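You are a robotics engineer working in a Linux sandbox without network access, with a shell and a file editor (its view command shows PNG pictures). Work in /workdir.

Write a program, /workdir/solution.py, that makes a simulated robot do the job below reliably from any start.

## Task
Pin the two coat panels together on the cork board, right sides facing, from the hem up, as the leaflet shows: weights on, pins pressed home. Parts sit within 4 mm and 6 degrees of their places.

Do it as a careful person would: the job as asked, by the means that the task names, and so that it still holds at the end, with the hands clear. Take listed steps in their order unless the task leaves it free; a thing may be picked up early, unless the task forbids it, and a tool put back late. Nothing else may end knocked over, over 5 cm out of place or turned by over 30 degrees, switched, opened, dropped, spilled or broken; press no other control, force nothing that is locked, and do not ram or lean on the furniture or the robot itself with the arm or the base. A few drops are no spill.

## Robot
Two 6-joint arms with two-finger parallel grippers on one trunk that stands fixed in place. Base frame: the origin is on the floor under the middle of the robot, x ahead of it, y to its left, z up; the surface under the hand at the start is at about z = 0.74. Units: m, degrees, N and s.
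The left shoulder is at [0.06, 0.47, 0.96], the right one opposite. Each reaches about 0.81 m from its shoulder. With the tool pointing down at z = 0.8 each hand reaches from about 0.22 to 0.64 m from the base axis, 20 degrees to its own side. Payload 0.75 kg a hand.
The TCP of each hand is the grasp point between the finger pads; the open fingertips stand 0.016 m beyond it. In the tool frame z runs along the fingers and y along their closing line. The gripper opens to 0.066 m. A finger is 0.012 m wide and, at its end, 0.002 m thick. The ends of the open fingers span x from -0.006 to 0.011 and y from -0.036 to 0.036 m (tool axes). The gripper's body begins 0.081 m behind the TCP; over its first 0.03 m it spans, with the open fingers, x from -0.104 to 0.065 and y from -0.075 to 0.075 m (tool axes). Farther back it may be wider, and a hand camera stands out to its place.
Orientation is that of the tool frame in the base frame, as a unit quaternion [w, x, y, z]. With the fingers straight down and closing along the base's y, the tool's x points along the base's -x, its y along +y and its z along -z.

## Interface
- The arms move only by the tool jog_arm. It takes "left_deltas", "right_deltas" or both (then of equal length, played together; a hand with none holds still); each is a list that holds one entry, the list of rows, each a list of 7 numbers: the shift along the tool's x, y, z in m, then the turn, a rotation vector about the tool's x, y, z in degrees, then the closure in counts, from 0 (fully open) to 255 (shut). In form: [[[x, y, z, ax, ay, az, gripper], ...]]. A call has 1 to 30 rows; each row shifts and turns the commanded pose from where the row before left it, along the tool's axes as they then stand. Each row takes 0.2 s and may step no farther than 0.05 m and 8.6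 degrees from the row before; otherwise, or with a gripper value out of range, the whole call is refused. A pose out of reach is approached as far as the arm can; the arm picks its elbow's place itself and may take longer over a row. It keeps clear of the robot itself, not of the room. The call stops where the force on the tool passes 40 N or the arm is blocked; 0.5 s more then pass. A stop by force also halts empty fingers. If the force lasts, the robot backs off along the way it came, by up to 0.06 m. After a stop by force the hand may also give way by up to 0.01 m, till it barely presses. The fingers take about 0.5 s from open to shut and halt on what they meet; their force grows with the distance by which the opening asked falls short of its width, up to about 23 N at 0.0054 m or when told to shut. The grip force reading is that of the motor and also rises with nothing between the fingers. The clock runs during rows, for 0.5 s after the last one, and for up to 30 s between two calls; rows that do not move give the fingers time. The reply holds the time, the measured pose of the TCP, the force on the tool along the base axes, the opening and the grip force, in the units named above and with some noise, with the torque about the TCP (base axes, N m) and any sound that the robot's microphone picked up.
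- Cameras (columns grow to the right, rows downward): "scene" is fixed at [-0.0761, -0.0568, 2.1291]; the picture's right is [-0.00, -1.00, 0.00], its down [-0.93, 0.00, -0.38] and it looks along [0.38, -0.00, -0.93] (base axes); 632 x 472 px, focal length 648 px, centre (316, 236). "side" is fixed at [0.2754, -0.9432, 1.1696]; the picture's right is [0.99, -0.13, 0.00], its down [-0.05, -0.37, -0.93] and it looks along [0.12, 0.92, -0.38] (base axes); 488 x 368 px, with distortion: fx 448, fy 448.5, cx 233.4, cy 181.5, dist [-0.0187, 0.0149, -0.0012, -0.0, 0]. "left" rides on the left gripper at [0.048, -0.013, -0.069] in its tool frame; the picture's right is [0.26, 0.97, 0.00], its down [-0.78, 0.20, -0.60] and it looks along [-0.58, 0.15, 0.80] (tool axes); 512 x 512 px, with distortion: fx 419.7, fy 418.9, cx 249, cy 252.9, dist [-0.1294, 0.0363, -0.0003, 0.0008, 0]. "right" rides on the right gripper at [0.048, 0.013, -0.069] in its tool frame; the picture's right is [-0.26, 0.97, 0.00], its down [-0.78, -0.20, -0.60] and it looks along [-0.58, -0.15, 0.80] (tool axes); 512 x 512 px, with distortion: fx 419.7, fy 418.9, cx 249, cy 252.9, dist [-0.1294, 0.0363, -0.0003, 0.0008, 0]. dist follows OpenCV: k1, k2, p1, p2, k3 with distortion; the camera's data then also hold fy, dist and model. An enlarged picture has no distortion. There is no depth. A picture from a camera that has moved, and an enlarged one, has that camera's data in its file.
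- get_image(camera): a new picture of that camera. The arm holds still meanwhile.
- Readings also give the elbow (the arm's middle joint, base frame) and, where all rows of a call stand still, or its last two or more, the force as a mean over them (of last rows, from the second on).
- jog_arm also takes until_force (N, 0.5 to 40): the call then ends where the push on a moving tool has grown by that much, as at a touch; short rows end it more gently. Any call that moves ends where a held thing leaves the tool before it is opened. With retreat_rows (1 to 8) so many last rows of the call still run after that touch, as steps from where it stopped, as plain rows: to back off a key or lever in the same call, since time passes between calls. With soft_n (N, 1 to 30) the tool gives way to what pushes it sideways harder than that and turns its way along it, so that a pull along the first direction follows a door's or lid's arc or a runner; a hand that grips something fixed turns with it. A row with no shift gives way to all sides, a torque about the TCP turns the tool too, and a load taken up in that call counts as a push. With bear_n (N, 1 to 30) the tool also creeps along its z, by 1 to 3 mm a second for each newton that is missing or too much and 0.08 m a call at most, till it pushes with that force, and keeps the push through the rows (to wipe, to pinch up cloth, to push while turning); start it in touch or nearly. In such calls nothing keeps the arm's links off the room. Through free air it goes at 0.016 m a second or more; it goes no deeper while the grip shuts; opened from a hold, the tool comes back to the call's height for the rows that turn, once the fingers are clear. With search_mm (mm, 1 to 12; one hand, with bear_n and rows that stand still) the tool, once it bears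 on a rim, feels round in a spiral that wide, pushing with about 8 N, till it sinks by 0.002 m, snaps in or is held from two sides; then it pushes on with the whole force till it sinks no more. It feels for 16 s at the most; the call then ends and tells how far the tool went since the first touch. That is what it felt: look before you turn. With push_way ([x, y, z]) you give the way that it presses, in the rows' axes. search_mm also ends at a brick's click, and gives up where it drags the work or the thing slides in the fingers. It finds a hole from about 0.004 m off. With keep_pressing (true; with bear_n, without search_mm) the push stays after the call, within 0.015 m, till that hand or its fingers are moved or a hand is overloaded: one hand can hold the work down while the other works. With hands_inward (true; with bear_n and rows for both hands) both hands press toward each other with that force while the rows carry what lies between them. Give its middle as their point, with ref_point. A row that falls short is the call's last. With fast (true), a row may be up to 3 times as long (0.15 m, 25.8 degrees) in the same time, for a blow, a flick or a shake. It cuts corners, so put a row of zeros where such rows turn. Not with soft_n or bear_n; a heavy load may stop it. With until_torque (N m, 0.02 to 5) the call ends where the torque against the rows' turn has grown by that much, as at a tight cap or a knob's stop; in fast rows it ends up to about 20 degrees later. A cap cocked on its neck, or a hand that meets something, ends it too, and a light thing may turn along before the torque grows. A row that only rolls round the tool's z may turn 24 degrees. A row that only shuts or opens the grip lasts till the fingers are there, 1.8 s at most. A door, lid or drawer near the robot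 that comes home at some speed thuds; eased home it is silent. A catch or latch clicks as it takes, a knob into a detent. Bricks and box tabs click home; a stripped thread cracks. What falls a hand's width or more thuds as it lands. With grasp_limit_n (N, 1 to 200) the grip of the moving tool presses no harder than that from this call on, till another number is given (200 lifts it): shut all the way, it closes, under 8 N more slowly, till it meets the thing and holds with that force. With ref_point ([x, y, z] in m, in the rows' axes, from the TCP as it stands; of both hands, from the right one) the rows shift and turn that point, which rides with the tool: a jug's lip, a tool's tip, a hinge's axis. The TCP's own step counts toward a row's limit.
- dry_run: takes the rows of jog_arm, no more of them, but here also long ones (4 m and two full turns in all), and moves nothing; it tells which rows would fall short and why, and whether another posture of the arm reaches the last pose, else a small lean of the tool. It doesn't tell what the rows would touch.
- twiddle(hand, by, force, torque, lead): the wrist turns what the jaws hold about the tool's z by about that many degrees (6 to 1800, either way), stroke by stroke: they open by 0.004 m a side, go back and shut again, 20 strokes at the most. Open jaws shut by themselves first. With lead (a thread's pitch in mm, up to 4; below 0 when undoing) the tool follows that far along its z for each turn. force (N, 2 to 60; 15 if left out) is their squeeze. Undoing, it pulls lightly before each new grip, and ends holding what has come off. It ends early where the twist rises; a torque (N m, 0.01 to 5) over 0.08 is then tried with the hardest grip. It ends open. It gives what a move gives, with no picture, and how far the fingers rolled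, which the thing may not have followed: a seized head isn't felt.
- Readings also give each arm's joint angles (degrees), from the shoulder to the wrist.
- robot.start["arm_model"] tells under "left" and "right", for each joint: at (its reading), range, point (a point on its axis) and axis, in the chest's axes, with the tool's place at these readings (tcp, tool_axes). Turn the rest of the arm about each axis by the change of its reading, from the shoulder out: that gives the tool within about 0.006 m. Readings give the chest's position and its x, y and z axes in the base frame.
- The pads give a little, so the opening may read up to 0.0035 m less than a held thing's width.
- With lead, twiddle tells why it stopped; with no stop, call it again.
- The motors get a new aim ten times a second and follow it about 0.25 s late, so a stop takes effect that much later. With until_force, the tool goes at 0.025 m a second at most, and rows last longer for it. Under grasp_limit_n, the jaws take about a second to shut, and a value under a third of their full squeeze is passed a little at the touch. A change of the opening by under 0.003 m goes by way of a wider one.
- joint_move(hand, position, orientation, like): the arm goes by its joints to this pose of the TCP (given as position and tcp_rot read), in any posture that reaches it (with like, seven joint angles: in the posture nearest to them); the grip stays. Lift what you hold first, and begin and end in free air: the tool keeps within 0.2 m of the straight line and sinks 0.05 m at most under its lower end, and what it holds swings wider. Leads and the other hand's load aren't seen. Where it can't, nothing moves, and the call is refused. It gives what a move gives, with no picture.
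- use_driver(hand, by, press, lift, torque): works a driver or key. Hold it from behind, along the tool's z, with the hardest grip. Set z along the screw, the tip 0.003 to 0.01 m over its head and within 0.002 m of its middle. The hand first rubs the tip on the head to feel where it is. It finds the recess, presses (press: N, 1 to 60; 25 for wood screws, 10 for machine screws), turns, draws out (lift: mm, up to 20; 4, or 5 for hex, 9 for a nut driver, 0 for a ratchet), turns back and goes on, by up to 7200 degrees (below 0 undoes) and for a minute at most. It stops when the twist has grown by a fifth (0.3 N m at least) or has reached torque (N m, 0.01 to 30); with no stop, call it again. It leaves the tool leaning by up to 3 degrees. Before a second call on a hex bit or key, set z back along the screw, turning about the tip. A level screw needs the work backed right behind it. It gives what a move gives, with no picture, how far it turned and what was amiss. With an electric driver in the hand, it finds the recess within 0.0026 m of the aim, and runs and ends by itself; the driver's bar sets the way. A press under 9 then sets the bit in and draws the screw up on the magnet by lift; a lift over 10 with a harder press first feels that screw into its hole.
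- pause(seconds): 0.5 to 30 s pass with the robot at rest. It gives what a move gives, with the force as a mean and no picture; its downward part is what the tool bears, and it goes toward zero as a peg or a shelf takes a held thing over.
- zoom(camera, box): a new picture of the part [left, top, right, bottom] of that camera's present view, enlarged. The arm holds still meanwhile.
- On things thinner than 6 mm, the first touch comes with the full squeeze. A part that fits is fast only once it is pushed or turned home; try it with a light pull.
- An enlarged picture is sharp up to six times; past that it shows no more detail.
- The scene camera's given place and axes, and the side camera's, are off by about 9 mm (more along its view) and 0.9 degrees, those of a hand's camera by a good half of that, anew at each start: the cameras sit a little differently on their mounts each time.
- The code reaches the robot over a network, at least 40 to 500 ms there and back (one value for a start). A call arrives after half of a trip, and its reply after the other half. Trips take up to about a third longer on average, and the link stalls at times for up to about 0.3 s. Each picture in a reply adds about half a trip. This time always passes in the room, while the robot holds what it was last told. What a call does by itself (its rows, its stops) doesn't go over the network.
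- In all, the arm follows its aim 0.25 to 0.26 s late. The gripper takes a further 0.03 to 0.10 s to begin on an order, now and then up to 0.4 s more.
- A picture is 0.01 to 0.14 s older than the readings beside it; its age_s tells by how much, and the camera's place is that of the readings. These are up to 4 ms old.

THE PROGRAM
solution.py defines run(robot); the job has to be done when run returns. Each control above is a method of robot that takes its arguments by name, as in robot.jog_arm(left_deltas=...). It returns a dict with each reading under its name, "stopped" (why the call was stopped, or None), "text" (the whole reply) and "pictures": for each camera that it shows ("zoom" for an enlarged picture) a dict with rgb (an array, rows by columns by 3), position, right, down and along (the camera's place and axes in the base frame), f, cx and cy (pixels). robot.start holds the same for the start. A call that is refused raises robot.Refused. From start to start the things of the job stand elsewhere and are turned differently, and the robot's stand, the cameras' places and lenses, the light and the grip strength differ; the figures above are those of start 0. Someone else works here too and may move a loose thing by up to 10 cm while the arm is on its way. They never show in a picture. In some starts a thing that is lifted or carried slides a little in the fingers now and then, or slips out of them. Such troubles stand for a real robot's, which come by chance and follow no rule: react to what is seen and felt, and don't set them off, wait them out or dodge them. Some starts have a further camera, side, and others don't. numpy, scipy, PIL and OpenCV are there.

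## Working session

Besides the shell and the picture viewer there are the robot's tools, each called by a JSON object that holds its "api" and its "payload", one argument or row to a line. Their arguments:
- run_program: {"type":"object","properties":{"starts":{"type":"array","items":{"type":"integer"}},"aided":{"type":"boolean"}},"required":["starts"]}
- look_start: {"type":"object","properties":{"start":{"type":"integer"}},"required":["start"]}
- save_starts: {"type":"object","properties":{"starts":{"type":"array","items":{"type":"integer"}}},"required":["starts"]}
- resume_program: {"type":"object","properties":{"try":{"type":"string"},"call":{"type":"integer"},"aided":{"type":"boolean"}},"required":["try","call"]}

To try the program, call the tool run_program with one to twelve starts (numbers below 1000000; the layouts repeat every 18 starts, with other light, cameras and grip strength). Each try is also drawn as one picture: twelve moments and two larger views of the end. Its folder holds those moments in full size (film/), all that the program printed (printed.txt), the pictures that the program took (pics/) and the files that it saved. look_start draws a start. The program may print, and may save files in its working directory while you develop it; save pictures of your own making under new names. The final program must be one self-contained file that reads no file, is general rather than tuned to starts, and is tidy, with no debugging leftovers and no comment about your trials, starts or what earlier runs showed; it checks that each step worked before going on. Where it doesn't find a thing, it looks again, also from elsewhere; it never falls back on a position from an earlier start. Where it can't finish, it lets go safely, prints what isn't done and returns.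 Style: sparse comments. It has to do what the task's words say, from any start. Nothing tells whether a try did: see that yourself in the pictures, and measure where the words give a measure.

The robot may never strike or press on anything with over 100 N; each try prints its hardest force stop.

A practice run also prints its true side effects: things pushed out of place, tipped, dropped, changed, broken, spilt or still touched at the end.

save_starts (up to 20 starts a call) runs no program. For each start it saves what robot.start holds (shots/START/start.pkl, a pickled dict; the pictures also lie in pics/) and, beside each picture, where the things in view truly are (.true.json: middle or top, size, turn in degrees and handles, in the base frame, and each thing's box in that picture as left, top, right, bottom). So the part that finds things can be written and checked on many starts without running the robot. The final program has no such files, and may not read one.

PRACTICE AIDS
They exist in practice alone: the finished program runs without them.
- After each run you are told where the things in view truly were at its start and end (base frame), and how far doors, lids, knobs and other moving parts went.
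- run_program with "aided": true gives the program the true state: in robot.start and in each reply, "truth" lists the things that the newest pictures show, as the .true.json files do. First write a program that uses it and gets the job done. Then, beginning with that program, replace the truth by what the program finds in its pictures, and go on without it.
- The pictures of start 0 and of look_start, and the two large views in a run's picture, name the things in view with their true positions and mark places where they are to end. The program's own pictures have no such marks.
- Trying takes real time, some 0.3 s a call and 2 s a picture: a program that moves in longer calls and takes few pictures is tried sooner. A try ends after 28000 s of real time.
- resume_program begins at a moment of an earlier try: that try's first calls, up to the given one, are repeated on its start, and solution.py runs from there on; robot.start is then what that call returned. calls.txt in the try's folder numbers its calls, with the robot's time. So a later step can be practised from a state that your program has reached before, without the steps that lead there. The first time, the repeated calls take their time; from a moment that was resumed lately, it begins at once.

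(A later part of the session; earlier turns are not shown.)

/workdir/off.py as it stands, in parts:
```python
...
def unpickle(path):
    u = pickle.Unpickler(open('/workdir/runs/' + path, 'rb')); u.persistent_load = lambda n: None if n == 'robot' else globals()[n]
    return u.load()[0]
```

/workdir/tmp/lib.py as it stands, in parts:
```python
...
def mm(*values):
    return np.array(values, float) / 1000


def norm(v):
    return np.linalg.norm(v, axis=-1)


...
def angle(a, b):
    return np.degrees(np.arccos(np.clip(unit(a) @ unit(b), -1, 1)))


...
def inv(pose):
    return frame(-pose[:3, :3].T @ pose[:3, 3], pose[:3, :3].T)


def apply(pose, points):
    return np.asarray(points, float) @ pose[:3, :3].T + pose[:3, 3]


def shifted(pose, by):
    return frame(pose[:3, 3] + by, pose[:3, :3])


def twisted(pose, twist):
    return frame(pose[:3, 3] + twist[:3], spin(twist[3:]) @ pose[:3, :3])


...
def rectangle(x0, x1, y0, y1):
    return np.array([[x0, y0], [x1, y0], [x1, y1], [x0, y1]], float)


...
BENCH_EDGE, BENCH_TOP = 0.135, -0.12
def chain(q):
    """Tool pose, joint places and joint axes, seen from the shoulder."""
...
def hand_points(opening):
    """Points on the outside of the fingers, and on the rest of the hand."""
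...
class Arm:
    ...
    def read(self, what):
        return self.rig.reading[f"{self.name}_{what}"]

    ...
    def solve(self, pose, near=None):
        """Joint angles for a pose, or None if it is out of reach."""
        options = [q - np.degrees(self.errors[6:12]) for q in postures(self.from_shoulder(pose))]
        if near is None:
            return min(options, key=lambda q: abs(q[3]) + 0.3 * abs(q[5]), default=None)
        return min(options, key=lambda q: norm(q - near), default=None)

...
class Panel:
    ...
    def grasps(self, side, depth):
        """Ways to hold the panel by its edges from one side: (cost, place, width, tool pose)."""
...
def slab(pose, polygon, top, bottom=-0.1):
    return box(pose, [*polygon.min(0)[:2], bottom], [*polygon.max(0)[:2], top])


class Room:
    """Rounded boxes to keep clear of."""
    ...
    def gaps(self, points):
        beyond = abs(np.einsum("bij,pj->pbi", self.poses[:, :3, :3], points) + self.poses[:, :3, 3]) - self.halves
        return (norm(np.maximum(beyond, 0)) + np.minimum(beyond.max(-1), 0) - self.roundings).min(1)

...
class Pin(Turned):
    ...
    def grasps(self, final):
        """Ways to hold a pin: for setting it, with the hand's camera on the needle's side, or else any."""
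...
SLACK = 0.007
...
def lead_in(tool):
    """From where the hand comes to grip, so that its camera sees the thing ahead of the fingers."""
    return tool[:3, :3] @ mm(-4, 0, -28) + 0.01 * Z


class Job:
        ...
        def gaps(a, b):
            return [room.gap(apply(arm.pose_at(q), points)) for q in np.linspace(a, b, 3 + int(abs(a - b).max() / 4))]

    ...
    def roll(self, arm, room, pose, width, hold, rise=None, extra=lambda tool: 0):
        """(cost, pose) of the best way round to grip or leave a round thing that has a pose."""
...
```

```bash
cd /workdir && cat src/e_turned.py src/dbg.py exp/full.py; cat L S build.sh off.py
```

```text
# ---------------------------------------------------------------- pins and weights

DRAWS = np.r_[np.zeros((1, 6)), np.random.default_rng(0).normal(size=(400, 6)) * np.linspace(0.2, 1.2, 400)[:, None]]


class Turned:
    """A thing that is round about its z axis. The profile runs from foot to top, as (radius, z)."""

    profile, creases, width = None, (), None

    def __init__(self, colour, pose=None):
        self.colour, self.pose = colour, pose
        self.name = f"{colour} {type(self).__name__.lower()}"
        self.body = self.profile[self.profile[:, 0] > 0.002]
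        self.radius = self.body[:, 0].max()
        self.surface = np.concatenate([lift(circle((0, 0), r), z) for r, z in self.body])

    def contour(self, eye):
        """The edges that are seen from a point: places, outward normals and tangents."""
        steps = np.diff(self.profile, axis=0)
        faces, parts = unit(steps)[:, ::-1] * (1, -1), []
        for k, (r, z) in enumerate(self.profile[1:-1], 1):
            out = lift(circle((0, 0), 1, int(r / 0.00013)))
            points = r * out + z * Z
            a, b = (n[0] * out + n[1] * Z for n in faces[k - 1:k + 1])
            below, above = (((eye - points) * n).sum(1, keepdims=True) for n in (a, b))
            rim = np.stack([points, unit(a * abs(above) + b * abs(below)), np.cross(Z, out)], 1)
            parts.append(rim[((below * above < 0) | (k in self.creases) & (below > 0))[:, 0]])
        for start, step, face in zip(self.profile, steps, faces):
            r, z = (start + np.outer(np.arange(0.0004, norm(step), 0.0008), unit(step))).T[..., None]
            cosine = (r - face[1] / max(face[0], 1e-6) * (eye[2] - z)) / max(norm(eye[:2]), 1e-6)
            for side in (-1, 1):
                bearing = np.arctan2(eye[1], eye[0]) + side * np.arccos(np.clip(cosine, -1, 1))
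                out = np.cos(bearing) * X + np.sin(bearing) * Y
                flank = np.stack([r * out + z * Z, face[0] * out + face[1] * Z, unit(step[0] * out + step[1] * Z)], 1)
                parts.append(flank[abs(cosine[:, 0]) < 1])
        points, normals, tangents = np.concatenate(parts).transpose(1, 0, 2)
        rays = (points + 0.0002 * normals)[:, None] + unit(eye - points)[:, None] * np.arange(0, 0.035, 0.001)[:, None]
        seen = (norm(rays[..., :2]) > np.interp(rays[..., 2], *self.profile.T[::-1])).all(1)
        return points[seen], normals[seen], tangents[seen]

    def match(self, view, room, pose, twists, width):
        """For small changes of a pose: how well the contour lies on edges and the colour within it.

        Also the number of the contour's points in view.
        """
        eye = view.pose[:3, 3]
        rim, _, tangents = self.contour(apply(inv(pose), eye))
        points = np.r_[rim, 0.75 * self.surface[::2]]
        world = apply(pose, points)
        keep = view.clear(view.project(world)) & (room.cast(world + 0.001 * Z, unit(eye - world)) > 0.05)
        count = keep[:len(rim)].sum()
        if count < 10 or count == keep.sum():
            return np.zeros(len(twists)), np.zeros(len(twists)), 0
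        points, pixels = points[keep], view.project(world[keep])
        along = view.project(apply(pose, (rim + 1e-4 * tangents)[keep[:len(rim)]])) - pixels[:count]
        slopes = [view.project(apply(pose @ twisted(np.eye(4), 1e-5 * e), points)) - pixels for e in np.eye(6)]
        pixels = pixels + np.tensordot(twists * 1e5, slopes, 1)
        field = view.grain(width / view.pixel_size(pose[:3, 3]))
        return (-np.tensordot(sample(field, pixels[:, :count]), doubled(along)) / count,
                self.likeness(sample(view.soft, pixels[:, count:])).mean(1), count)

    def snap(self, views, room, pose, sigma, widths):
        """The (evidence, pose) that fits best round a pose, with doubts sigma along its own axes."""
        prior, x, sigma = pose, np.zeros(6), np.maximum(sigma, 1e-6)
        spread, evidence = sigma, 0
        for width in widths:
            twists = DRAWS * spread
            doubt = 0.006 * (((x + twists) / sigma) ** 2).sum(1)
            total = sum(0.0008 * count * (fitting + 0.4 * coloured - 0.7 - doubt) - 1e-6 * doubt
                        for fitting, coloured, count in (self.match(view, room, pose, twists, width) for view in views))
            x, evidence = x + twists[total.argmax()], total.max()
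            pose = prior @ twisted(np.eye(4), x)
            spread = np.minimum(sigma, width * np.repeat([1, 0.6 / self.radius], 3))
        return evidence, pose

    def shown(self, view, room, pose, shaded=False):
        """Whether a view bears out that the thing has this pose."""
        fitting, coloured, count = self.match(view, room, pose, DRAWS * np.repeat([0.0004, 0], 3), 0.00035)
        log('   shown', self.name, fitting.max(), coloured[fitting.argmax()], count, show(pose), pose[:3, 2])  # DBG
        return count > 25 and (fitting.max() > 0.33 if shaded else fitting.max() > 0.42 and coloured[fitting.argmax()] > 0.55)

    def spots(self, rgb, points):
        """Places on a raster that have the thing's colour and edges all round them."""
        r = self.radius / norm(points[0, 1] - points[0, 0])
        strength, n, enclosed = norm(grain(rgb, 1.0)), int(2 * r), 1
        for way in circle((0, 0), r, 8):
            ray = np.zeros((2 * n + 1, 2 * n + 1), np.uint8)
            cv2.line(ray, *(np.round(n + k * way).astype(int).tolist() for k in (0.6, 1.9)), 1)
            enclosed = np.minimum(enclosed, cv2.dilate(strength, ray))
        score = blur(enclosed * self.likeness(rgb), 0.6 * r)
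        tops = (score == ndimage.maximum_filter(score, int(3 * r))) & (score > 0.15)
        return points[tops][np.argsort(-score[tops])]

    def settle(self, view, room, spot, ray):
        """The best (evidence, pose) of all the ways that the thing may rest on a line through a spot."""
        found, results = [], []
        for level in np.unique(room.floor(np.r_[[spot[:2]], circle(spot, 0.015)]).round(3)):
            for rotation, height, sigma in self.stances():
                guess = frame(spot + ray * (level + height - spot[2]) / ray[2], rotation)
                found.append((*self.snap([view], room, guess, sigma, mm(1.2, 0.8)), sigma, level))
        for _, pose, sigma, level in sorted(found, key=lambda f: -f[0])[:12]:
            evidence, pose = self.snap([view], room, pose, sigma * np.repeat([0.5, 1], 3), mm(0.8, 0.5, 0.35))
            sunk = max(-room.gap(apply(pose, self.surface)) - 0.0015, 0)
            afloat = np.mean(room.floor(circle(pose[:3, 3], 0.5 * self.radius)) < level - 0.003)
            results.append((evidence - 4 * sunk - 0.004 * afloat - 0.008 * (pose[2, 2] < -0.7), pose))
        return max(results, key=lambda result: result[0])

    def search(self, views, room, points, taken):
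        """The poses of all such things on a raster, clearest first, but for those at places taken."""
        eye, results, found = views[0].pose[:3, 3], [], []
        for spot in self.spots(mosaic(views, points)[0], points):
            free = norm(np.cross(unit(spot - eye), taken - spot)).min() > self.radius
            if free and len(results) < 16 and room.floor([spot])[0] < 0.04:
                view = excerpt(views, spot, 0.018 + self.radius)
                results.append((*self.settle(view, room, spot, spot - eye), view))
        for evidence, pose, view in sorted(results, key=lambda result: -result[0]):
            apart = all(norm((pose - other)[:3, 3]) > 1.8 * self.radius for other in found)
            if evidence > 0.012 and apart and self.shown(view, room, pose):
                log('   seen', evidence * 1000)  # DBG
                found.append(pose)
        return found

    def grasp(self, cost, tilt, back, height, tighter=0.0):
        """A way to hold the thing by its flanks: (cost, width, tool pose on it)."""
        return cost, self.width - tighter, placing(TIP - back * Z, height * Z, lean(0, tilt))

    def boxes(self):
        r, (low, high) = self.radius, self.body[[0, -1], 1]
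        return [box(self.pose @ frame(rotation=rot(Z, yaw)), (-0.94 * r, -0.39 * r, low), (0.94 * r, 0.39 * r, high))
                for yaw in (0, 45, 90, 135)]


class Pin(Turned):
    profile = mm((0, -19), (0.6, -16.6), (0.6, -8.501), (5.95, -8.5), (5.95, -6.3), (4.8, -5), (4.8, 5.6),
                 (5.95, 7), (5.95, 8.4), (5.2, 9), (0, 9.001))
    width, point, foot = 0.011, -0.019 * Z, -0.009 * Z
    lying, standing = np.array([0.003, 0, 0.003, 0, 0.12, 0]), np.array([0.003, 0.003, 0, 0.04, 0.04, 0])

    def stances(self):
        for yaw in range(0, 360, 20):
            yield rot(Z, yaw) @ rot(X, 90), 0.0055, self.lying
        for turn in (0, 180):
            yield rot(X, turn), 0.009, self.standing

    def grasps(self, final):
        """Ways to hold a pin: for setting it, with the hand's camera on the needle's side, or else any."""
        for tilt in (38, 44, 49, 54, 57) if final else (-130, -110, -90, -70, -50, 50, 70, 90, 110, 130):
            shallow = (0.0044 - 0.005 * abs(np.cos(np.radians(tilt)))) / abs(np.sin(np.radians(tilt)))
            cost = ((tilt - 49) / 12) ** 2 if final else ((abs(tilt) - 90) / 50) ** 2
            yield self.grasp(cost, tilt, shallow, 0.0005)
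            if final:
                yield self.grasp(cost + 0.7, tilt, shallow, 0.0035)
            elif abs(abs(tilt) - 90) < 30:
                for height in mm(-5.5, 5.5):
                    yield self.grasp(cost + 2, tilt, shallow - 0.0015, height, 0.0025)
        for aside, turn in () if final else product(mm(-4, 0, 4), (0, 180)):
            yield 2.5, 0.017, placing(TIP, (aside, 0.0015, 0), rot(X, 90) @ rot(Z, turn))

    def likeness(self, rgb):
        r, g, b = np.moveaxis(rgb, -1, 0)
        red = (greenness(rgb) < -0.07) & (r - g > 2.5 * (g - b))
        return red if self.colour == "red" else ~red & (greenness(rgb) < 0.025) & (b > 0.68 * r)


class Weight(Turned):
    profile = mm((0, -14.001), (15.5, -14), (15.7, -1.8), (14, -0.5), (7, 1), (7, 12), (9, 15), (6, 19), (0, 19.001))
    creases, width, foot = (6, 7), 0.032, -0.014 * Z

    def stances(self):
        yield np.eye(3), 0.014, np.array([0.003, 0.003, 0, 0, 0, 0])
        for (tilt, height), yaw in product(((25, 0.011), (104, 0.012)), range(0, 360, 30)):
            yield rot(Z, yaw) @ rot(X, tilt), height, np.array([0.003, 0.003, 0.001, 0.07, 0.07, 0])

    def grasps(self, final):
        for tilt in (-40, -20, 0, 20, 32, 42, 52):
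            yield self.grasp((tilt / 50) ** 2, tilt, 0.004, -0.004)

    def likeness(self, rgb):
        return (rgb[..., 2] < 0.55 * rgb[..., 1]) & (greenness(rgb) > -0.25)
import time, pickle
np.set_printoptions(precision=2, suppress=True, linewidth=220)
LOG = open('log.txt', 'w'); T0 = time.time(); NC = [0]
def log(*a): print('[%d %.0f/%.0f]' % (NC[0], time.time() - T0, time.process_time()), *[round(float(v), 3) if isinstance(v, (float, np.floating)) else v for v in a], file=LOG, flush=True)
def show(T): return '%s %s' % ((T[:3, 3] * 1000).round(1), np.degrees(turn_of(T)).round(1))
_call = Rig.call
def call(self, control, **k):
    NC[0] += 1
    try: r = _call(self, control, **k)
    except Exception as e:
        NC[0] -= 1; log('REFUSED', control, e); raise
    if r.get('stopped'): log('STOPPED', control, r['stopped'][:75])
    extra = [l for l in r['text'].split('\n') if 'clock' in r and not l.startswith(('clock', 'left_', 'right_', 'chest', 'left joints', 'right joints', 'stops so far'))]
    if extra and not r.get('stopped'): log('NOTE', control, extra)
    if r.get('truth'): self.truth = r['truth']
    return r
Rig.call = call
def side(job, P, k=6):
    if 'side' not in job.rig.robot.start['pictures']: return
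    v = View(job.rig.robot.start['pictures']['side']); v.pose = job.right.stand @ inv(job.right.shoulder) @ v.given
    job.rig.picture('side', zoom_box(v, v.project(np.array([P])), v.size[0] / k))
def armstate(a, goal=None):
    log('  ', a.name[0], *(('miss', ((apply(a.pose, TIP) - apply(goal, TIP)) * 1000).round(1), round(float(np.degrees(norm(twist_between(goal, a.pose)[3:]))), 1)) if goal is not None else (a.q.round(),)), 'F', np.round(a.read('force')).astype(int), 'o', round(a.opening * 1000, 1))
VERBOSE = False
def overlay(view, pts, name, k=1):
    img = cv2.resize(view.rgb, None, fx=k, fy=k, interpolation=cv2.INTER_CUBIC)
    for p in view.project(pts): cv2.circle(img, tuple(np.round((p + .5) * k - .5).astype(int).tolist()), 1, (0, 255, 255), -1)
    cv2.imwrite('k%03d_%s.png' % (NC[0], name), np.clip(img[..., ::-1], 0, 255).astype(np.uint8))
def keep(job, arm, panel, name):
    pts = np.r_[panel.corners(), apply(panel.pose, HOLES)]
    overlay(arm.photo(), pts, name)
def drawn(view, thing, pose, name, more=np.zeros((0, 3))):
    overlay(view, np.r_[apply(pose, thing.contour(apply(inv(pose), view.pose[:3, 3]))[0]), more], name)
class _P(pickle.Pickler):
    def persistent_id(s, o):
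        if o is s.robot: return 'robot'
        if isinstance(o, type) and globals().get(o.__name__) is o and o.__module__ == Rig.__module__: return o.__name__
def dump(job, name, what=None):
    with open(name + '.pkl', 'wb') as f:
        p = _P(f); p.robot = job.rig.robot; p.dump((job if what is None else what, NC[0]))
    log('dump', name)
def load(robot, path):
    u = pickle.Unpickler(open(path, 'rb')); u.persistent_load = lambda n: robot if n == 'robot' else globals()[n]
    job, NC[0] = u.load(); return job
def truth(job, everything=False):
    """true places relative to the nominal board, in mm"""
    T = job.rig.call('get_image', camera='scene').get('truth')
    if not T: return
    T = T if isinstance(T, list) else T.get('things', T)
    mat = lift(np.round(((job.right.shoulder @ inv(job.right.stand))[:3, 3] - (.44, .01, 0)) / .05) * .05 + (.44, .01, 0), .752); out = []
    for t in T:
        c = np.array(t['centre']) - mat; n = t['name']
        if 'pinning' in n: out.append('board %s %.0f' % (c[:2] * 1000, t['yaw'] + 90))
        elif 'panel' in n: out.append('%s %s %.0f/%d' % (n.split()[1], (c * 1000).round().astype(int), t['yaw'] + 90, t['tilt']))
        elif 'tilt' in t and 'kit' not in n and (everything or abs(c[1]) < .1):
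            d = min((c - h for h in (RINGS if 'weight' in n else HOLES)), key=norm) if abs(c[1]) < .1 else c
            out.append('%s%s/%d' % (n[0], (d * 1000).round().astype(int), t['tilt']))
    log('TRUTH', ' '.join(out))
FROM, UNTIL = None, 99
def run(robot):
    job, first = (load(robot, '/workdir/runs/%s/step%d.pkl' % FROM), FROM[1] + 1) if FROM else (Job(robot), 0)
    go(job, first)
def go(job, first):
    for k, (name, step) in list(enumerate(job.steps()))[first:UNTIL + 1]:
        ok = job.attempt(step); log('STEP', k, name, ok, 'clock', job.rig.reading['clock'])
        if not ok: break
        if k in (4, 6, 9, 12): job.only(); truth(job)
        dump(job, 'step%d' % k)
    job.attempt(job.clear); truth(job, True); log('END', ok, 'snaps', job.rig.snaps)
#!/bin/bash
# L [regex to show] [run dir glob] : latest log
d=$(ls -d /workdir/runs/${2:-}* | tail -1); tail -8 $d/printed.txt
if [ -n "$1" ]; then grep -E "$1" $d/log.txt; else grep -vE "\] +(fix|cheapest|shown|seen|board|dump|[lr] miss|NOTE|hole|press [035].0) " $d/log.txt; fi | tr -s ' ' | sed -E 's/^\[([0-9]+) [0-9\/]+\]/\1/; s/\[ /[/g; s/ \]/]/g' | cut -c1-330
#!/bin/bash
# S runprefix : short summary of each try
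for d in /workdir/runs/$1*; do echo "== $(basename $d)"; grep -A12 Traceback $d/printed.txt | tail -6
grep -E "${2:-FAILURE|STOPPED|END}" $d/log.txt | tr -s ' ' | sed -E 's/\[ /[/g; s/ \]/]/g' | cut -c1-170
grep STEP $d/log.txt | sed -E 's/^\[([0-9]+) ([0-9]+)\/[0-9]+\] STEP ([0-9]+).*/\3:\1@\2/' | xargs
grep TRUTH $d/log.txt | tail -1 | tr -s ' ' | sed -E 's/\[ /[/g; s/ \]/]/g'; done
#!/bin/bash
# usage: build.sh [experiment.py]  -> debug build with the experiment's run() last
cd /workdir; cat src/[a-z]_*.py src/dbg.py $1 > solution.py; python3 -m py_compile solution.py
"""offline helpers"""
import glob, json, os, pickle, sys
import numpy as np
from PIL import Image
src = ''.join(open(f).read() for f in sorted(glob.glob('/workdir/src/[a-z]_*.py')))
open('/workdir/tmp/lib.py', 'w').write(src)
exec(compile(src, '/workdir/tmp/lib.py', 'exec'))
np.set_printoptions(precision=2, suppress=True, linewidth=220)
def log(*a): print(*[round(float(v), 3) if isinstance(v, (float, np.floating)) else v for v in a])
def show(T): return '%s %s' % ((T[:3, 3] * 1000).round(1), np.degrees(turn_of(T)).round(1))
def keep(*a, **k): pass
def pic(f):
    d = json.load(open(f[:-4] + '.json')); d['rgb'] = np.array(Image.open(f).convert('RGB')); return d
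class Replay:
    def __init__(s, run):
        s.files = [f for f in sorted(glob.glob(run + '/pics/*.png')) if '/000_' not in f]
        s.robot = s; s.start = {'pictures': {'scene': pic(run + '/pics/000_scene.png')}}
    def picture(s, cam, box=None): return View(pic(s.files.pop(0)))
def save(name, img, k=1):
    im = Image.fromarray(np.clip(img, 0, 255).astype(np.uint8))
    if k != 1: im = im.resize((int(im.width * k), int(im.height * k)), Image.BICUBIC)
    im.save('/workdir/tmp/' + name)
def dots(view, pts, k=1, img=None, col=(0, 255, 255), r=1):
    img = cv2.resize(view.rgb, None, fx=k, fy=k, interpolation=cv2.INTER_CUBIC) if img is None else img
    for p in view.project(pts):
        cv2.circle(img, tuple(np.round(((p + .5) * k - .5)).astype(int).tolist()), r, col, -1)
    return img
def tile(ims, cols):
    h = max(i.shape[0] for i in ims); w = max(i.shape[1] for i in ims)
    M = np.zeros((h * ((len(ims) + cols - 1) // cols), w * cols, 3), np.float32)
    for k, i in enumerate(ims): M[k // cols * h:k // cols * h + i.shape[0], k % cols * w:k % cols * w + i.shape[1]] = i
    return M
def unpickle(path):
    u = pickle.Unpickler(open('/workdir/runs/' + path, 'rb')); u.persistent_load = lambda n: None if n == 'robot' else globals()[n]
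    return u.load()[0]
```

```bash
cd /workdir && ./S 030; ./L "" 030_start15 | tail -90 | cut -c1-220
```

```text
== 030_start1
    ~~^^^^^^^^^^^^
  File "solution.py", line 2071, in go
    ok = job.attempt(step); log('STEP', k, name, ok, 'clock', job.rig.reading['clock'])
  File "solution.py", line 1985, in attempt
    log('FAILURE', failure); truth(self, True)  # DBG
                             ~~~~~^^^^^^^^^^^^
[143 436/50] FAILURE the brass weight is not where it was
0:14@51 1:34@96 2:54@130 3:75@182 4:139@426
[140 426/47] TRUTH side [4 1 14] 0/0 front [4 -28 16] 0/0
== 030_start10
[263 897/86] FAILURE there is no way to watch the pin
[350 1293/132] FAILURE the right hand missed the red pin
[375 1348/154] FAILURE the right hand missed the red pin
[441 1946/187] FAILURE the red pin does not stand in its hole
[511 2425/215] FAILURE the white pin slipped
[513 2427/215] STOPPED jog_arm stopped in row 1 (right hand): the held thing left the tool; the commanded 
[578 2836/252] FAILURE the narrow panel is not in sight
[592 2846/254] FAILURE the narrow panel is not in sight
[607 2858/255] FAILURE the narrow panel is not in sight
[622 2869/257] FAILURE the narrow panel is not in sight
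[637 2882/259] FAILURE the narrow panel is not in sight
[651 2893/260] FAILURE the narrow panel is not in sight
[657 2899/260] END False snaps 6
0:13@54 1:33@98 2:53@135 3:84@223 4:146@479 5:167@519 6:185@553 7:215@683 8:247@854 9:311@1104 10:341@1263 11:489@2298 12:574@2830 13:652@2895
[657 2899/260] TRUTH side [-7 -3 14] -1/0 front [-7 -33 16] -1/0 b[-9 -4 31]/0 b[-9 -3 31]/0 p[-136 -289 3]/90 p[-11 -5 20]/0 p[-71 -294 5]/90 p[-11 -4 21]/0 p[-11 -3 21]/0 p[2 -455 2]/180 p[-11 -6 20]/1 p[13 -435 3]/90 p[-11 -5 20]/0
== 030_start15
[57 127/38] STOPPED jog_arm stopped in row 9 (left hand): the held thing left the tool; the commanded p
[58 127/38] FAILURE the wide panel is not where it was
[254 727/96] FAILURE the red pin does not stand in its hole
[280 849/126] FAILURE there is no way to watch the pin
[331 1088/173] FAILURE there is no way to get hold of a red pin
[417 1402/213] FAILURE the red pin does not stand in its hole
[441 1515/245] FAILURE there is no way to watch the pin
[472 1666/273] FAILURE there is no way to watch the pin
[484 1715/273] END False snaps 2
0:11@42 1:31@85 2:51@118 3:120@283 4:184@502 5:202@532 6:220@571 7:473@1667
[484 1715/273] TRUTH side [2 -5 14] 0/0 front [2 -34 16] 0/0 b[-2 -6 31]/0 b[-1 -5 31]/0 p[-1 -6 26]/2 p[-85 -358 16]/0 p[-60 -313 16]/0 p[-18 -388 3]/90 p[-26 -265 3]/90 p[15 -358 16]/0 p[133 -314 3]/90 p[126 -354 3]/90 p[240 -270 -6]/90
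== 030_start3
[267 940/72] FAILURE the red pin does not stand in its hole
[294 1017/96] FAILURE the red pin slipped
[339 1134/141] FAILURE there is no way to get hold of a red pin
[374 1222/181] FAILURE there is no way to get hold of a red pin
[411 1324/229] FAILURE there is no way to get hold of a red pin
[446 1430/273] FAILURE there is no way to get hold of a red pin
[449 1448/273] END False snaps 1
0:15@52 1:36@94 2:57@127 3:89@203 4:193@703 5:211@748 6:229@784 7:447@1445
[449 1448/273] TRUTH side [2 0 14] 0/0 front [3 -31 16] 0/0 b[-2 -3 31]/0 b[-1 -3 31]/0 p[-81 -283 2]/90 p[-85 -358 16]/0 p[-35 -262 2]/90 p[-14 -373 16]/0 p[-16 9 23]/90 p[15 -358 16]/0 p[40 -313 16]/0 p[138 -410 2]/90 p[58 -258 2]/90
185 fetch left brass weight 0.203 tilt 20.0 h -7.759
188 inspect brass weight [100.17 341.2 14.] now [-0.42 -0.22 0.] 0.0
193 held [0.1 0.3 0.1] [-0.2 0.4 -0.] 0.03
196 held [-0. -0.4 -0.1] [0.1 -0. 0.] 0.03
202 inspect brass weight [-115.14 23.46 32.] now [-0.54 0.56 -0.] 0.0
202 WEIGHT [-0.54 0.56 -0.] 0.0
202 STEP 5 set weight 1 True clock 361.7
202 fetch left brass weight 0.243 tilt 20.0 h -7.759
205 inspect brass weight [-81.93 370.21 14.] now [-0.05 0.75 0.] 0.0
211 held [-0. 0.1 -0.] [-0.3 0.5 0.] 0.03
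214 held [-0.1 -0.2 -0.2] [0.5 0.3 0.] 0.03
220 inspect brass weight [-52.12 14.56 32.] now [-1.02 -0.41 -0.] 0.0
220 WEIGHT [-1.02 -0.41 -0.] 0.0
220 STEP 6 set weight 2 True clock 394.5
222 TRUTH side [2 -1 14] 0/0 front [2 -29 16] 0/0 b[-2 -1 31]/0 b[-1 -1 31]/0
223 narrow panel 0.886 [-0.3 0.2 0.] [-0. 0. -0.]
223 fetch right red pin 0.791 tilt 57.0 h -0.589
226 inspect red pin [-118.92 -258.77 5.5] now [-0.08 0.31 -0.] 0.148
232 held [0. 0. 0.1] [0.8 2.8 0.] 0.01
233 REFUSED joint_move it found no way there; nothing moved
243 sight [-0.9 -0.3 1.] [-0.1 -2.6 0.] point [0.69 -0.01 8.11] axis [-0.35 -2.82]
244 poise [1.71 0.81 0.28]
245 poise [1.14 0.31 0.05]
246 poise [0.04 0.57 1.21]
247 press 0.5 [-0.31 0.26 4.87] [-5.6, -3.7, 9.0]
254 PIN 1 [0. 0. 0.] [0. 0.]
254 FAILURE the red pin does not stand in its hole
255 TRUTH side [2 -1 14] 0/0 front [2 -29 16] 0/0 b[-2 -1 31]/0 b[-1 -1 31]/0 p[0 -2 20]/0 p[-85 -358 16]/0 p[-60 -313 16]/0 p[-18 -388 3]/90 p[-26 -264 3]/90 p[15 -358 16]/0 p[133 -314 3]/90 p[126 -354 3]/90 p[240 -270 
267 wide panel 0.924 [-0.1 -0.1 0.] [-0. 0. 0.2]
267 narrow panel 0.873 [-0.5 0.1 0.] [-0. 0. 0.]
267 loose r[240 -275 -4] r[-29 -269 6] r[-126 -52 29]^ w[122 -351 6] w[138 -317 6] w[-13 -388 5] w[15 -358 24]^ w[-60 -313 24]^ w[-85 -358 24]^
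268 narrow panel 0.89 [-0.4 0.2 0.] [-0. 0. -0.]
268 fetch right red pin 0.44 tilt 49.0 h -0.473
271 inspect red pin [-126.05 -52.05 29.] now [0.82 -0.07 0.] 2.82
277 held [-0.2 0.2 -0.7] [-0.9 0.4 -0.] 0.01
280 FAILURE there is no way to watch the pin
281 TRUTH side [1 -2 14] 0/0 front [1 -30 16] 0/0 b[-3 -3 31]/0 b[-2 -2 31]/0 p[0 -3 38]/0 p[-85 -358 16]/0 p[-60 -313 16]/0 p[-18 -388 3]/90 p[-26 -264 3]/90 p[15 -358 16]/0 p[133 -314 3]/90 p[126 -354 3]/90 p[240 -270 
298 wide panel 0.923 [-0.1 -0.1 0.] [0. 0. 0.1]
298 narrow panel 0.9 [-0.4 0.2 0.] [-0. 0. 0.]
298 loose r[240 -275 -4] r[-29 -269 5] r[-129 -52 29]^ w[122 -351 6] w[138 -317 6] w[-13 -388 5] w[15 -358 24]^ w[-60 -313 24]^ w[-85 -358 24]^
299 narrow panel 0.695 [0.8 -0. -1.3] [-25.5 -1.5 -0.]
299 push right [-18.47 3.65 18.21] [-19.76 -5.05 18.21] 0.0
309 narrow panel 0.754 [0.6 -0.1 -1.1] [-20.1 -1.2 0.1]
309 push right [-5.68 3.65 18.13] [-8.06 -3.33 18.13] 0.0
322 narrow panel 0.761 [0.7 -0. -1.1] [-20.3 -1.2 0.1]
322 push right [-5.66 3.61 18.14] [-8.08 -3.5 18.14] 0.0
331 FAILURE there is no way to get hold of a red pin
332 TRUTH side [1 -2 14] 0/0 front [1 -31 16] 0/0 b[-3 -3 31]/0 b[-2 -3 31]/0 p[-2 -1 27]/9 p[-85 -358 16]/0 p[-60 -313 16]/0 p[-18 -388 3]/90 p[-26 -265 3]/90 p[15 -358 16]/0 p[133 -314 3]/90 p[125 -354 3]/90 p[240 -270
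345 wide panel 0.992 [-0. -0.3 0.] [-0. 0. 0.3]
345 narrow panel 0.858 [-0.4 -0.3 0.] [-0. 0. 0.1]
345 loose r[240 -275 -4] r[-29 -269 5] r[-129 -53 29]^ w[138 -317 6] w[122 -351 6] w[-13 -389 6] w[15 -358 24]^ w[-60 -313 24]^ w[-85 -358 24]^
346 narrow panel 0.75 [0.8 -0.2 -1.2] [-22.3 -1.3 0.1]
346 push right [-5.47 3.4 18.18] [-7.99 -4. 18.18] 0.0
359 narrow panel 0.75 [1.2 -0.2 -1.1] [-21.9 -1.3 0.1]
359 push right [-5.09 3.31 18.18] [-7.64 -4.16 18.18] 0.0
372 narrow panel 0.776 [0.9 0.3 -0.6] [-10.3 -0.6 0.]
372 push right [0.22 2.45 18.05] [-1.78 -3.68 18.05] 0.0
381 fetch right red pin 1.712 tilt 44.0 h 2.668
386 inspect red pin [-129.14 -52.68 29.] now [0.26 -1.84 4.99] 4.247
391 held [0.1 -1. 0.7] [-1.2 -7. -0.] 0.01
392 REFUSED joint_move it found no way there; nothing moved
406 sight [1.4 -0.5 0.] [0.7 13.7 -0.1] point [0.31 3.09 7.28] axis [0.91 -13.52]
407 poise [-1.53 0.76 -0.93]
408 poise [0.5 0.88 0.93]
409 poise [-0.54 0.27 -0.73]
410 press 0.5 [-1.1 0.18 6.44] [-3.8, -8.1, 5.3]
417 PIN 1 [0. 0. 0.] [0. 0.]
417 FAILURE the red pin does not stand in its hole
418 TRUTH side [2 -4 14] 0/0 front [2 -33 16] 0/0 b[-2 -4 31]/0 b[-1 -4 31]/0 p[-2 -5 20]/0 p[-85 -358 16]/0 p[-60 -313 16]/0 p[-18 -388 3]/90 p[-26 -265 3]/90 p[15 -358 16]/0 p[133 -314 3]/90 p[126 -355 3]/90 p[240 -270
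429 wide panel 1.0 [0.7 -0.1 0.] [0. 0. -0.1]
429 narrow panel 0.888 [0.9 -0.3 0.] [-0. 0. -0.]
429 loose r[240 -275 -4] r[-29 -269 6] r[-127 -55 29]^ w[138 -317 6] w[122 -351 5] w[-13 -388 5] w[15 -358 24]^ w[-60 -313 24]^ w[-85 -358 24]^
430 narrow panel 0.908 [1. -0.3 0.] [-0. 0. -0.1]
430 fetch right red pin 0.444 tilt 49.0 h -0.473
433 inspect red pin [-127.49 -55.31 29.] now [1.32 0.27 0.] 2.454
438 held [-0. 0.4 -0.2] [-0.8 6.1 0.] 0.01
441 FAILURE there is no way to watch the pin
442 TRUTH side [2 -5 14] 0/0 front [2 -34 16] 0/0 b[-2 -6 31]/0 b[-1 -5 31]/0 p[-2 -5 38]/4 p[-85 -358 16]/0 p[-60 -313 16]/0 p[-18 -388 3]/90 p[-26 -265 3]/90 p[15 -358 16]/0 p[133 -314 3]/90 p[126 -355 3]/90 p[240 -270
460 wide panel 1.0 [0.7 -0.2 0.] [0. 0. -0.]
460 narrow panel 0.924 [0.9 -0.3 0.] [-0. 0. -0.]
460 loose r[240 -275 -4] r[-29 -269 6] r[-128 -57 29]^ w[138 -317 6] w[122 -351 5] w[-13 -389 5] w[15 -358 24]^ w[-60 -313 24]^ w[-85 -358 24]^
461 narrow panel 0.912 [1.1 -0.3 0.] [-0. -0. -0.]
461 fetch right red pin 0.473 tilt 49.0 h -0.473
464 inspect red pin [-128.23 -57.45 29.01] now [-5.59 2.68 -0.01] 3.704
469 held [0.4 -0.5 1.7] [0. 6.9 -0.] 0.01
472 FAILURE there is no way to watch the pin
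473 TRUTH side [2 -5 14] 0/0 front [2 -34 16] 0/0 b[-2 -6 31]/0 b[-1 -5 31]/0 p[4 -12 37]/9 p[-85 -358 16]/0 p[-60 -313 16]/0 p[-18 -388 3]/90 p[-26 -265 3]/90 p[15 -358 16]/0 p[133 -314 3]/90 p[126 -355 3]/90 p[240 -270
473 STEP 7 set pin 1 False clock 914.9
484 TRUTH side [2 -5 14] 0/0 front [2 -34 16] 0/0 b[-2 -6 31]/0 b[-1 -5 31]/0 p[-1 -6 26]/2 p[-85 -358 16]/0 p[-60 -313 16]/0 p[-18 -388 3]/90 p[-26 -265 3]/90 p[15 -358 16]/0 p[133 -314 3]/90 p[126 -354 3]/90 p[240 -270
484 END False snaps 2
```

```bash
cd /workdir && awk -F'[][ ]' '$2>=341 && $2<=400' runs/030_start10/log.txt | grep -vE "shown|seen|board|panel" | tr -s ' ' | cut -c1-200 | head -60; sed -n 343,351p runs/030_start10/calls.txt | cut -c1-300; ls runs/030_start10 | head -50
```

```text
[341 1263/125] PIN 4 [ 0.51 -0.41 -0.61] [1.15 1.74]
[341 1263/125] STEP 10 set pin 4 True clock 709.1
[341 1263/125] dump step10
[341 1268/130] cheapest set a red pin 1.224
[341 1268/130] fetch right red pin 1.224 tilt 49.0 h -0.473
[341 1268/130] cheapest grip the red pin 0.96
[342 1272/130] cheapest get there with the right hand 0.852
[344 1276/130] REFUSED joint_move it found no way there; nothing moved
[345 1276/130] NOTE jog_arm ["right hand out of reach, approached as far as the arm can: row 3 (row 3: the arm would meet the robot's body; short by 0.019 m and 3.0 degrees)"]
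[346 1278/131] inspect red pin [-121.67 -270.22 5.5 ] now [ 0.03 1.01 -0. ] 0.721
[346 1278/132] cheapest grip the red pin 1.037
[347 1280/132] r miss [7.8 9.2 9.6] 2.3 F [-1 -5 0] o 18.4
[348 1281/132] r miss [10.3 14.6 10. ] 2.7 F [ 1 2 -2] o 18.4
[349 1287/132] r miss [ 8.8 11.6 8. ] 1.9 F [ 2 1 -1] o 18.4
[350 1293/132] r miss [ 8.8 11.4 8.3] 2.1 F [ 0 0 -2] o 2.9
[350 1293/132] FAILURE the right hand missed the red pin
[366 1323/149] loose r[ 108 -282 6] r[-122 -271 6] w[ 26 -433 5] w[ 1 -454 0]^ w[ -56 -286 6]
[366 1326/152] cheapest set a red pin 1.274
[366 1326/152] fetch right red pin 1.274 tilt 49.0 h -0.473
[366 1326/152] cheapest grip the red pin 1.009
[367 1335/152] cheapest get there with the right hand 0.857
[369 1338/153] REFUSED joint_move it found no way there; nothing moved
[370 1339/153] NOTE jog_arm ["right hand out of reach, approached as far as the arm can: row 3 (row 3: the arm would meet the robot's body; short by 0.022 m and 3.0 degrees)"]
[371 1340/154] inspect red pin [-121.94 -270.72 5.5 ] now [ 0.15 1.18 -0. ] 0.677
[371 1341/154] cheapest grip the red pin 1.037
[372 1342/154] r miss [11.2 14.6 9.5] 2.7 F [ 2 2 -3] o 18.0
[373 1346/154] r miss [ 7.8 10.2 7.7] 2.2 F [ 0 -2 -1] o 18.0
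[374 1347/154] r miss [7.3 8.3 5.7] 1.7 F [ 0 -1 -1] o 18.0
[375 1348/154] r miss [6. 8.2 5.5] 1.5 F [ 0 -1 -3] o 3.2
[375 1348/154] FAILURE the right hand missed the red pin
[392 1384/177] loose r[ 108 -282 6] r[-125 -287 5] w[ 26 -433 5] w[ 1 -454 0]^ w[ -56 -286 6]
[392 1389/181] cheapest set a red pin 2.034
[392 1389/181] fetch right red pin 2.034 tilt 49.0 h 2.527
[392 1389/181] cheapest grip the red pin 1.07
[393 1406/181] cheapest get there with the right hand 0.481
[395 1412/183] inspect red pin [ 107.57 -281.71 5.5 ] now [ 0.43 -0.3 -0. ] 1.155
[395 1412/183] cheapest grip the red pin 1.264
[396 1414/183] r miss [-3.1 -2.8 -7.4] 0.8 F [ 2 1 -2] o 17.6
[397 1421/183] r miss [-0.5 -0.4 -0.1] 0.2 F [4 2 0] o 17.6
[398 1434/183] r miss [-1. -0.3 -0.3] 0.5 F [2 2 3] o 10.1
[400 1444/184] held [-0.2 -1.2 -0.2] [0.5 4.9 0. ] 0.01
[400 1444/184] cheapest set the red pin 0.306
[400 1444/184] cheapest get there with the right hand 0.326
343 717.8 s joint_move
344 721.7 s joint_move
345 723.3 s jog_arm
346 723.5 s zoom
347 727.1 s jog_arm
348 729.9 s jog_arm
349 732.4 s jog_arm
350 734.5 s jog_arm
351 734.7 s get_image
calls.txt
film
film.png
k056_glance.png
k060_glance.png
k065_glance.png
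k088_glance.png
k092_glance.png
k099_glance.png
k101_glance.png
k107_glance.png
k110_glance.png
k152_take.png
k158_held.png
k161_held.png
k167_take.png
k170_take.png
k176_held.png
k179_held.png
k185_take.png
k192_take.png
k197_held.png
k205_a.png
k205_b.png
k215_end.png
k221_take.png
k227_held.png
k236_a.png
k236_b.png
k247_end.png
k253_take.png
k259_held.png
k288_take.png
k294_held.png
k302_a.png
k302_b.png
k311_end.png
k316_take.png
k321_held.png
k330_a.png
k330_b.png
k341_end.png
k346_take.png
k371_take.png
k395_take.png
k400_held.png
k410_a.png
k410_b.png
k428_end.png
k441_end.png
```

```bash
cd /workdir && cat > tmp/t20.py <<'E'
exec(open('off.py').read())
job = unpickle('030_start10/step10.pkl')
a = job.right
print(a.shoulder[:3,3])
for q in ([50,18,143,76,-36,159],[54,26,141,87,-36,150]):
    p, places, axes = chain(np.array(q,float))
    print(apply(a.shoulder, places[2:4]), (a.shoulder@p)[:3])
    f, r = hand_points(0.018)
    P = apply(a.shoulder@p, r); print(P[P[:,0].argmin()], P[P[:,2].argmin()])
E
python3 tmp/t20.py; grep -h "would meet\|out of reach" runs/*/log.txt | cut -c1-250 | sort | uniq | head -30; grep -rn "BENCH" exp tmp/*.py | grep -v lib.py | head
```

```text
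[ 0.06 -0.47  0.96]
[[ 0.16 -0.36  1.23]
 [ 0.22 -0.28  0.94]] [[ 0.7  -0.16  0.69  0.36]
 [-0.17 -0.98 -0.06 -0.29]
 [ 0.69 -0.07 -0.72  0.8 ]]
[ 0.18 -0.31  0.93] [ 0.22 -0.29  0.8 ]
[[ 0.17 -0.32  1.2 ]
 [ 0.21 -0.27  0.91]] [[ 0.78 -0.16  0.6   0.33]
 [-0.07 -0.98 -0.17 -0.3 ]
 [ 0.62  0.1  -0.78  0.76]]
[ 0.17 -0.29  0.8 ] [ 0.19 -0.25  0.76]
[345 1276/130] NOTE jog_arm ["right hand out of reach, approached as far as the arm can: row 3 (row 3: the arm would meet the robot's body; short by 0.019 m and 3.0 degrees)"]
[370 1339/153] NOTE jog_arm ["right hand out of reach, approached as far as the arm can: row 3 (row 3: the arm would meet the robot's body; short by 0.022 m and 3.0 degrees)"]
```

View /workdir/runs/030_start10/film.png

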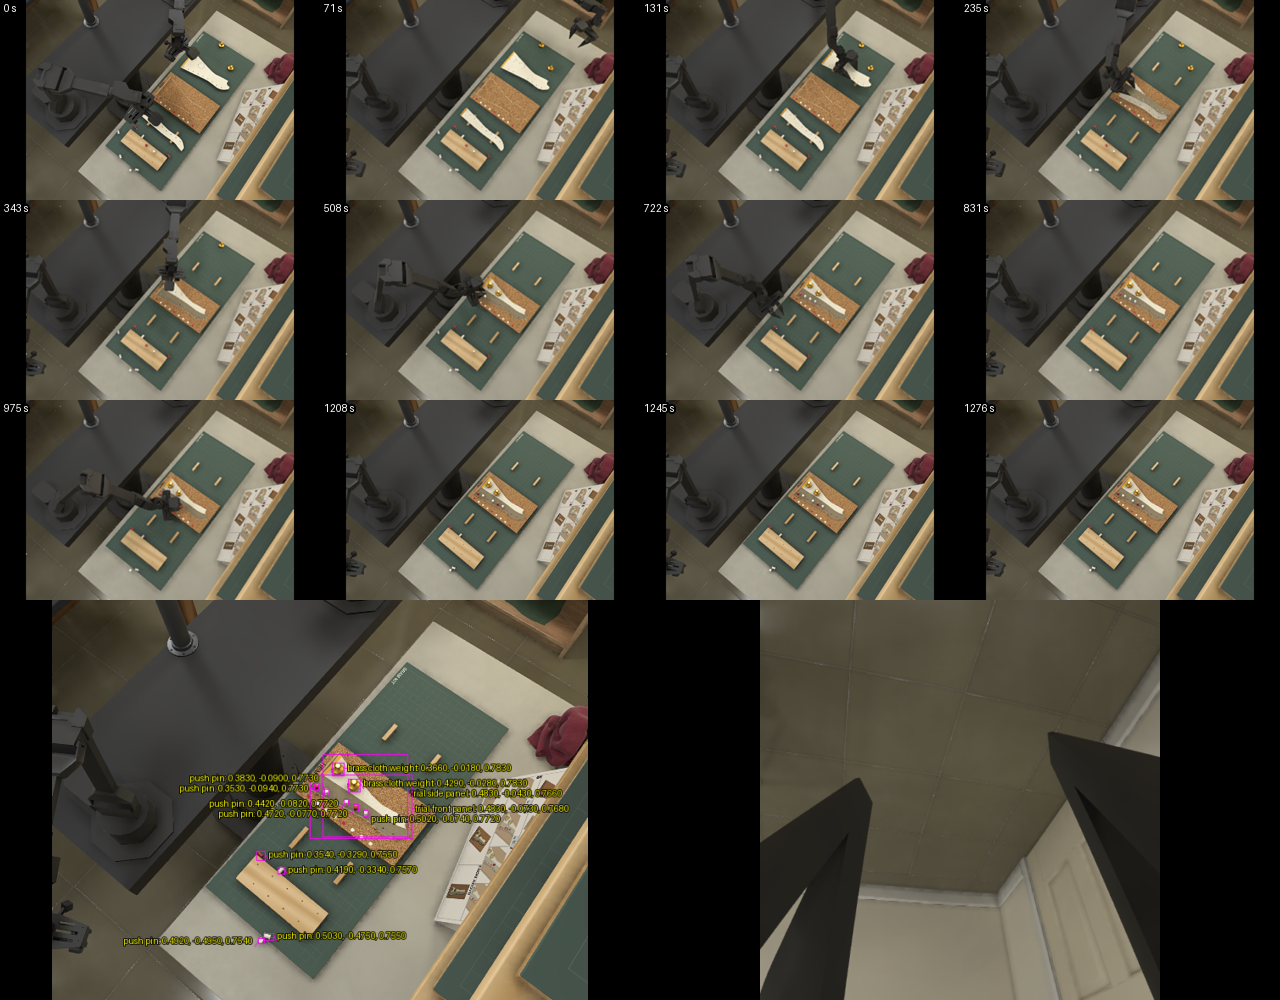

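```bash
cd /workdir && cat > tmp/t20.py <<'E'
exec(open('off.py').read())
job = unpickle('030_start10/step10.pkl')
a = job.right
pin = min(job.loose, key=lambda t: norm(t.pose[:2,3]-mm(-122,-271)))
room = job.room(pin)
for c,w,hold in pin.grasps(True):
    if abs(angle(hold[:3,2],-Z)-49)<1 and c<.5:
        cost, pose = job.roll(a, room, pin.pose, w+SLACK, hold)
        tool = pose@hold
        toB = a.shoulder@inv(twisted(a.stand, a.errors[:6]))
        print('errors', a.errors*1000)
        for T in (tool, shifted(tool, lead_in(tool))):
            q = a.solve(T); Tr = a.shoulder@chain(q)[0]
            print(q, Tr)
            for name,TT in (('true', toB@T), ('read', Tr)):
                P = apply(TT, hand_points(0.018)[1]); g = Room([slab(a.shoulder, rectangle(-0.5, BENCH_EDGE, -2, 2), BENCH_TOP, -1)]).gaps(P)
                print(name, g.min(), P[g.argmin()]*1000, hand_points(0.018)[1][g.argmin()]*1000)
E
python3 tmp/t20.py; grep -l dry_run exp/* 
```

```text
errors [ 15.4    9.5    0.99   0.95  -5.48  -0.23 -12.96   5.01   3.61  24.33   6.43  19.2    5.03   0.46   2.53  -1.92   3.67   0.42]
[  49.64   25.57  140.72 -104.32   35.58  -21.26] [[ 0.75 -0.16  0.64  0.35]
 [-0.12 -0.99 -0.11 -0.3 ]
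 [ 0.65  0.01 -0.76  0.76]
 [ 0.    0.    0.    1.  ]]
true -0.0063469405431798576 [ 188.65 -294.79  797.81] [-100.   23. -135.]
read -0.0068933944113215295 [ 188.11 -294.38  799.38] [-100.   23. -135.]
[ 54.02  18.09 143.46 -93.46  36.13 -29.47] [[ 0.75 -0.16  0.65  0.33]
 [-0.12 -0.99 -0.11 -0.29]
 [ 0.66  0.01 -0.75  0.79]
 [ 0.    0.    0.    1.  ]]
true -0.02451614602682073 [ 170.48 -290.81  804.96] [-112.   23. -117.]
read -0.024978889560706152 [ 170.02 -290.73  806.5 ] [-112.   23. -117.]
```

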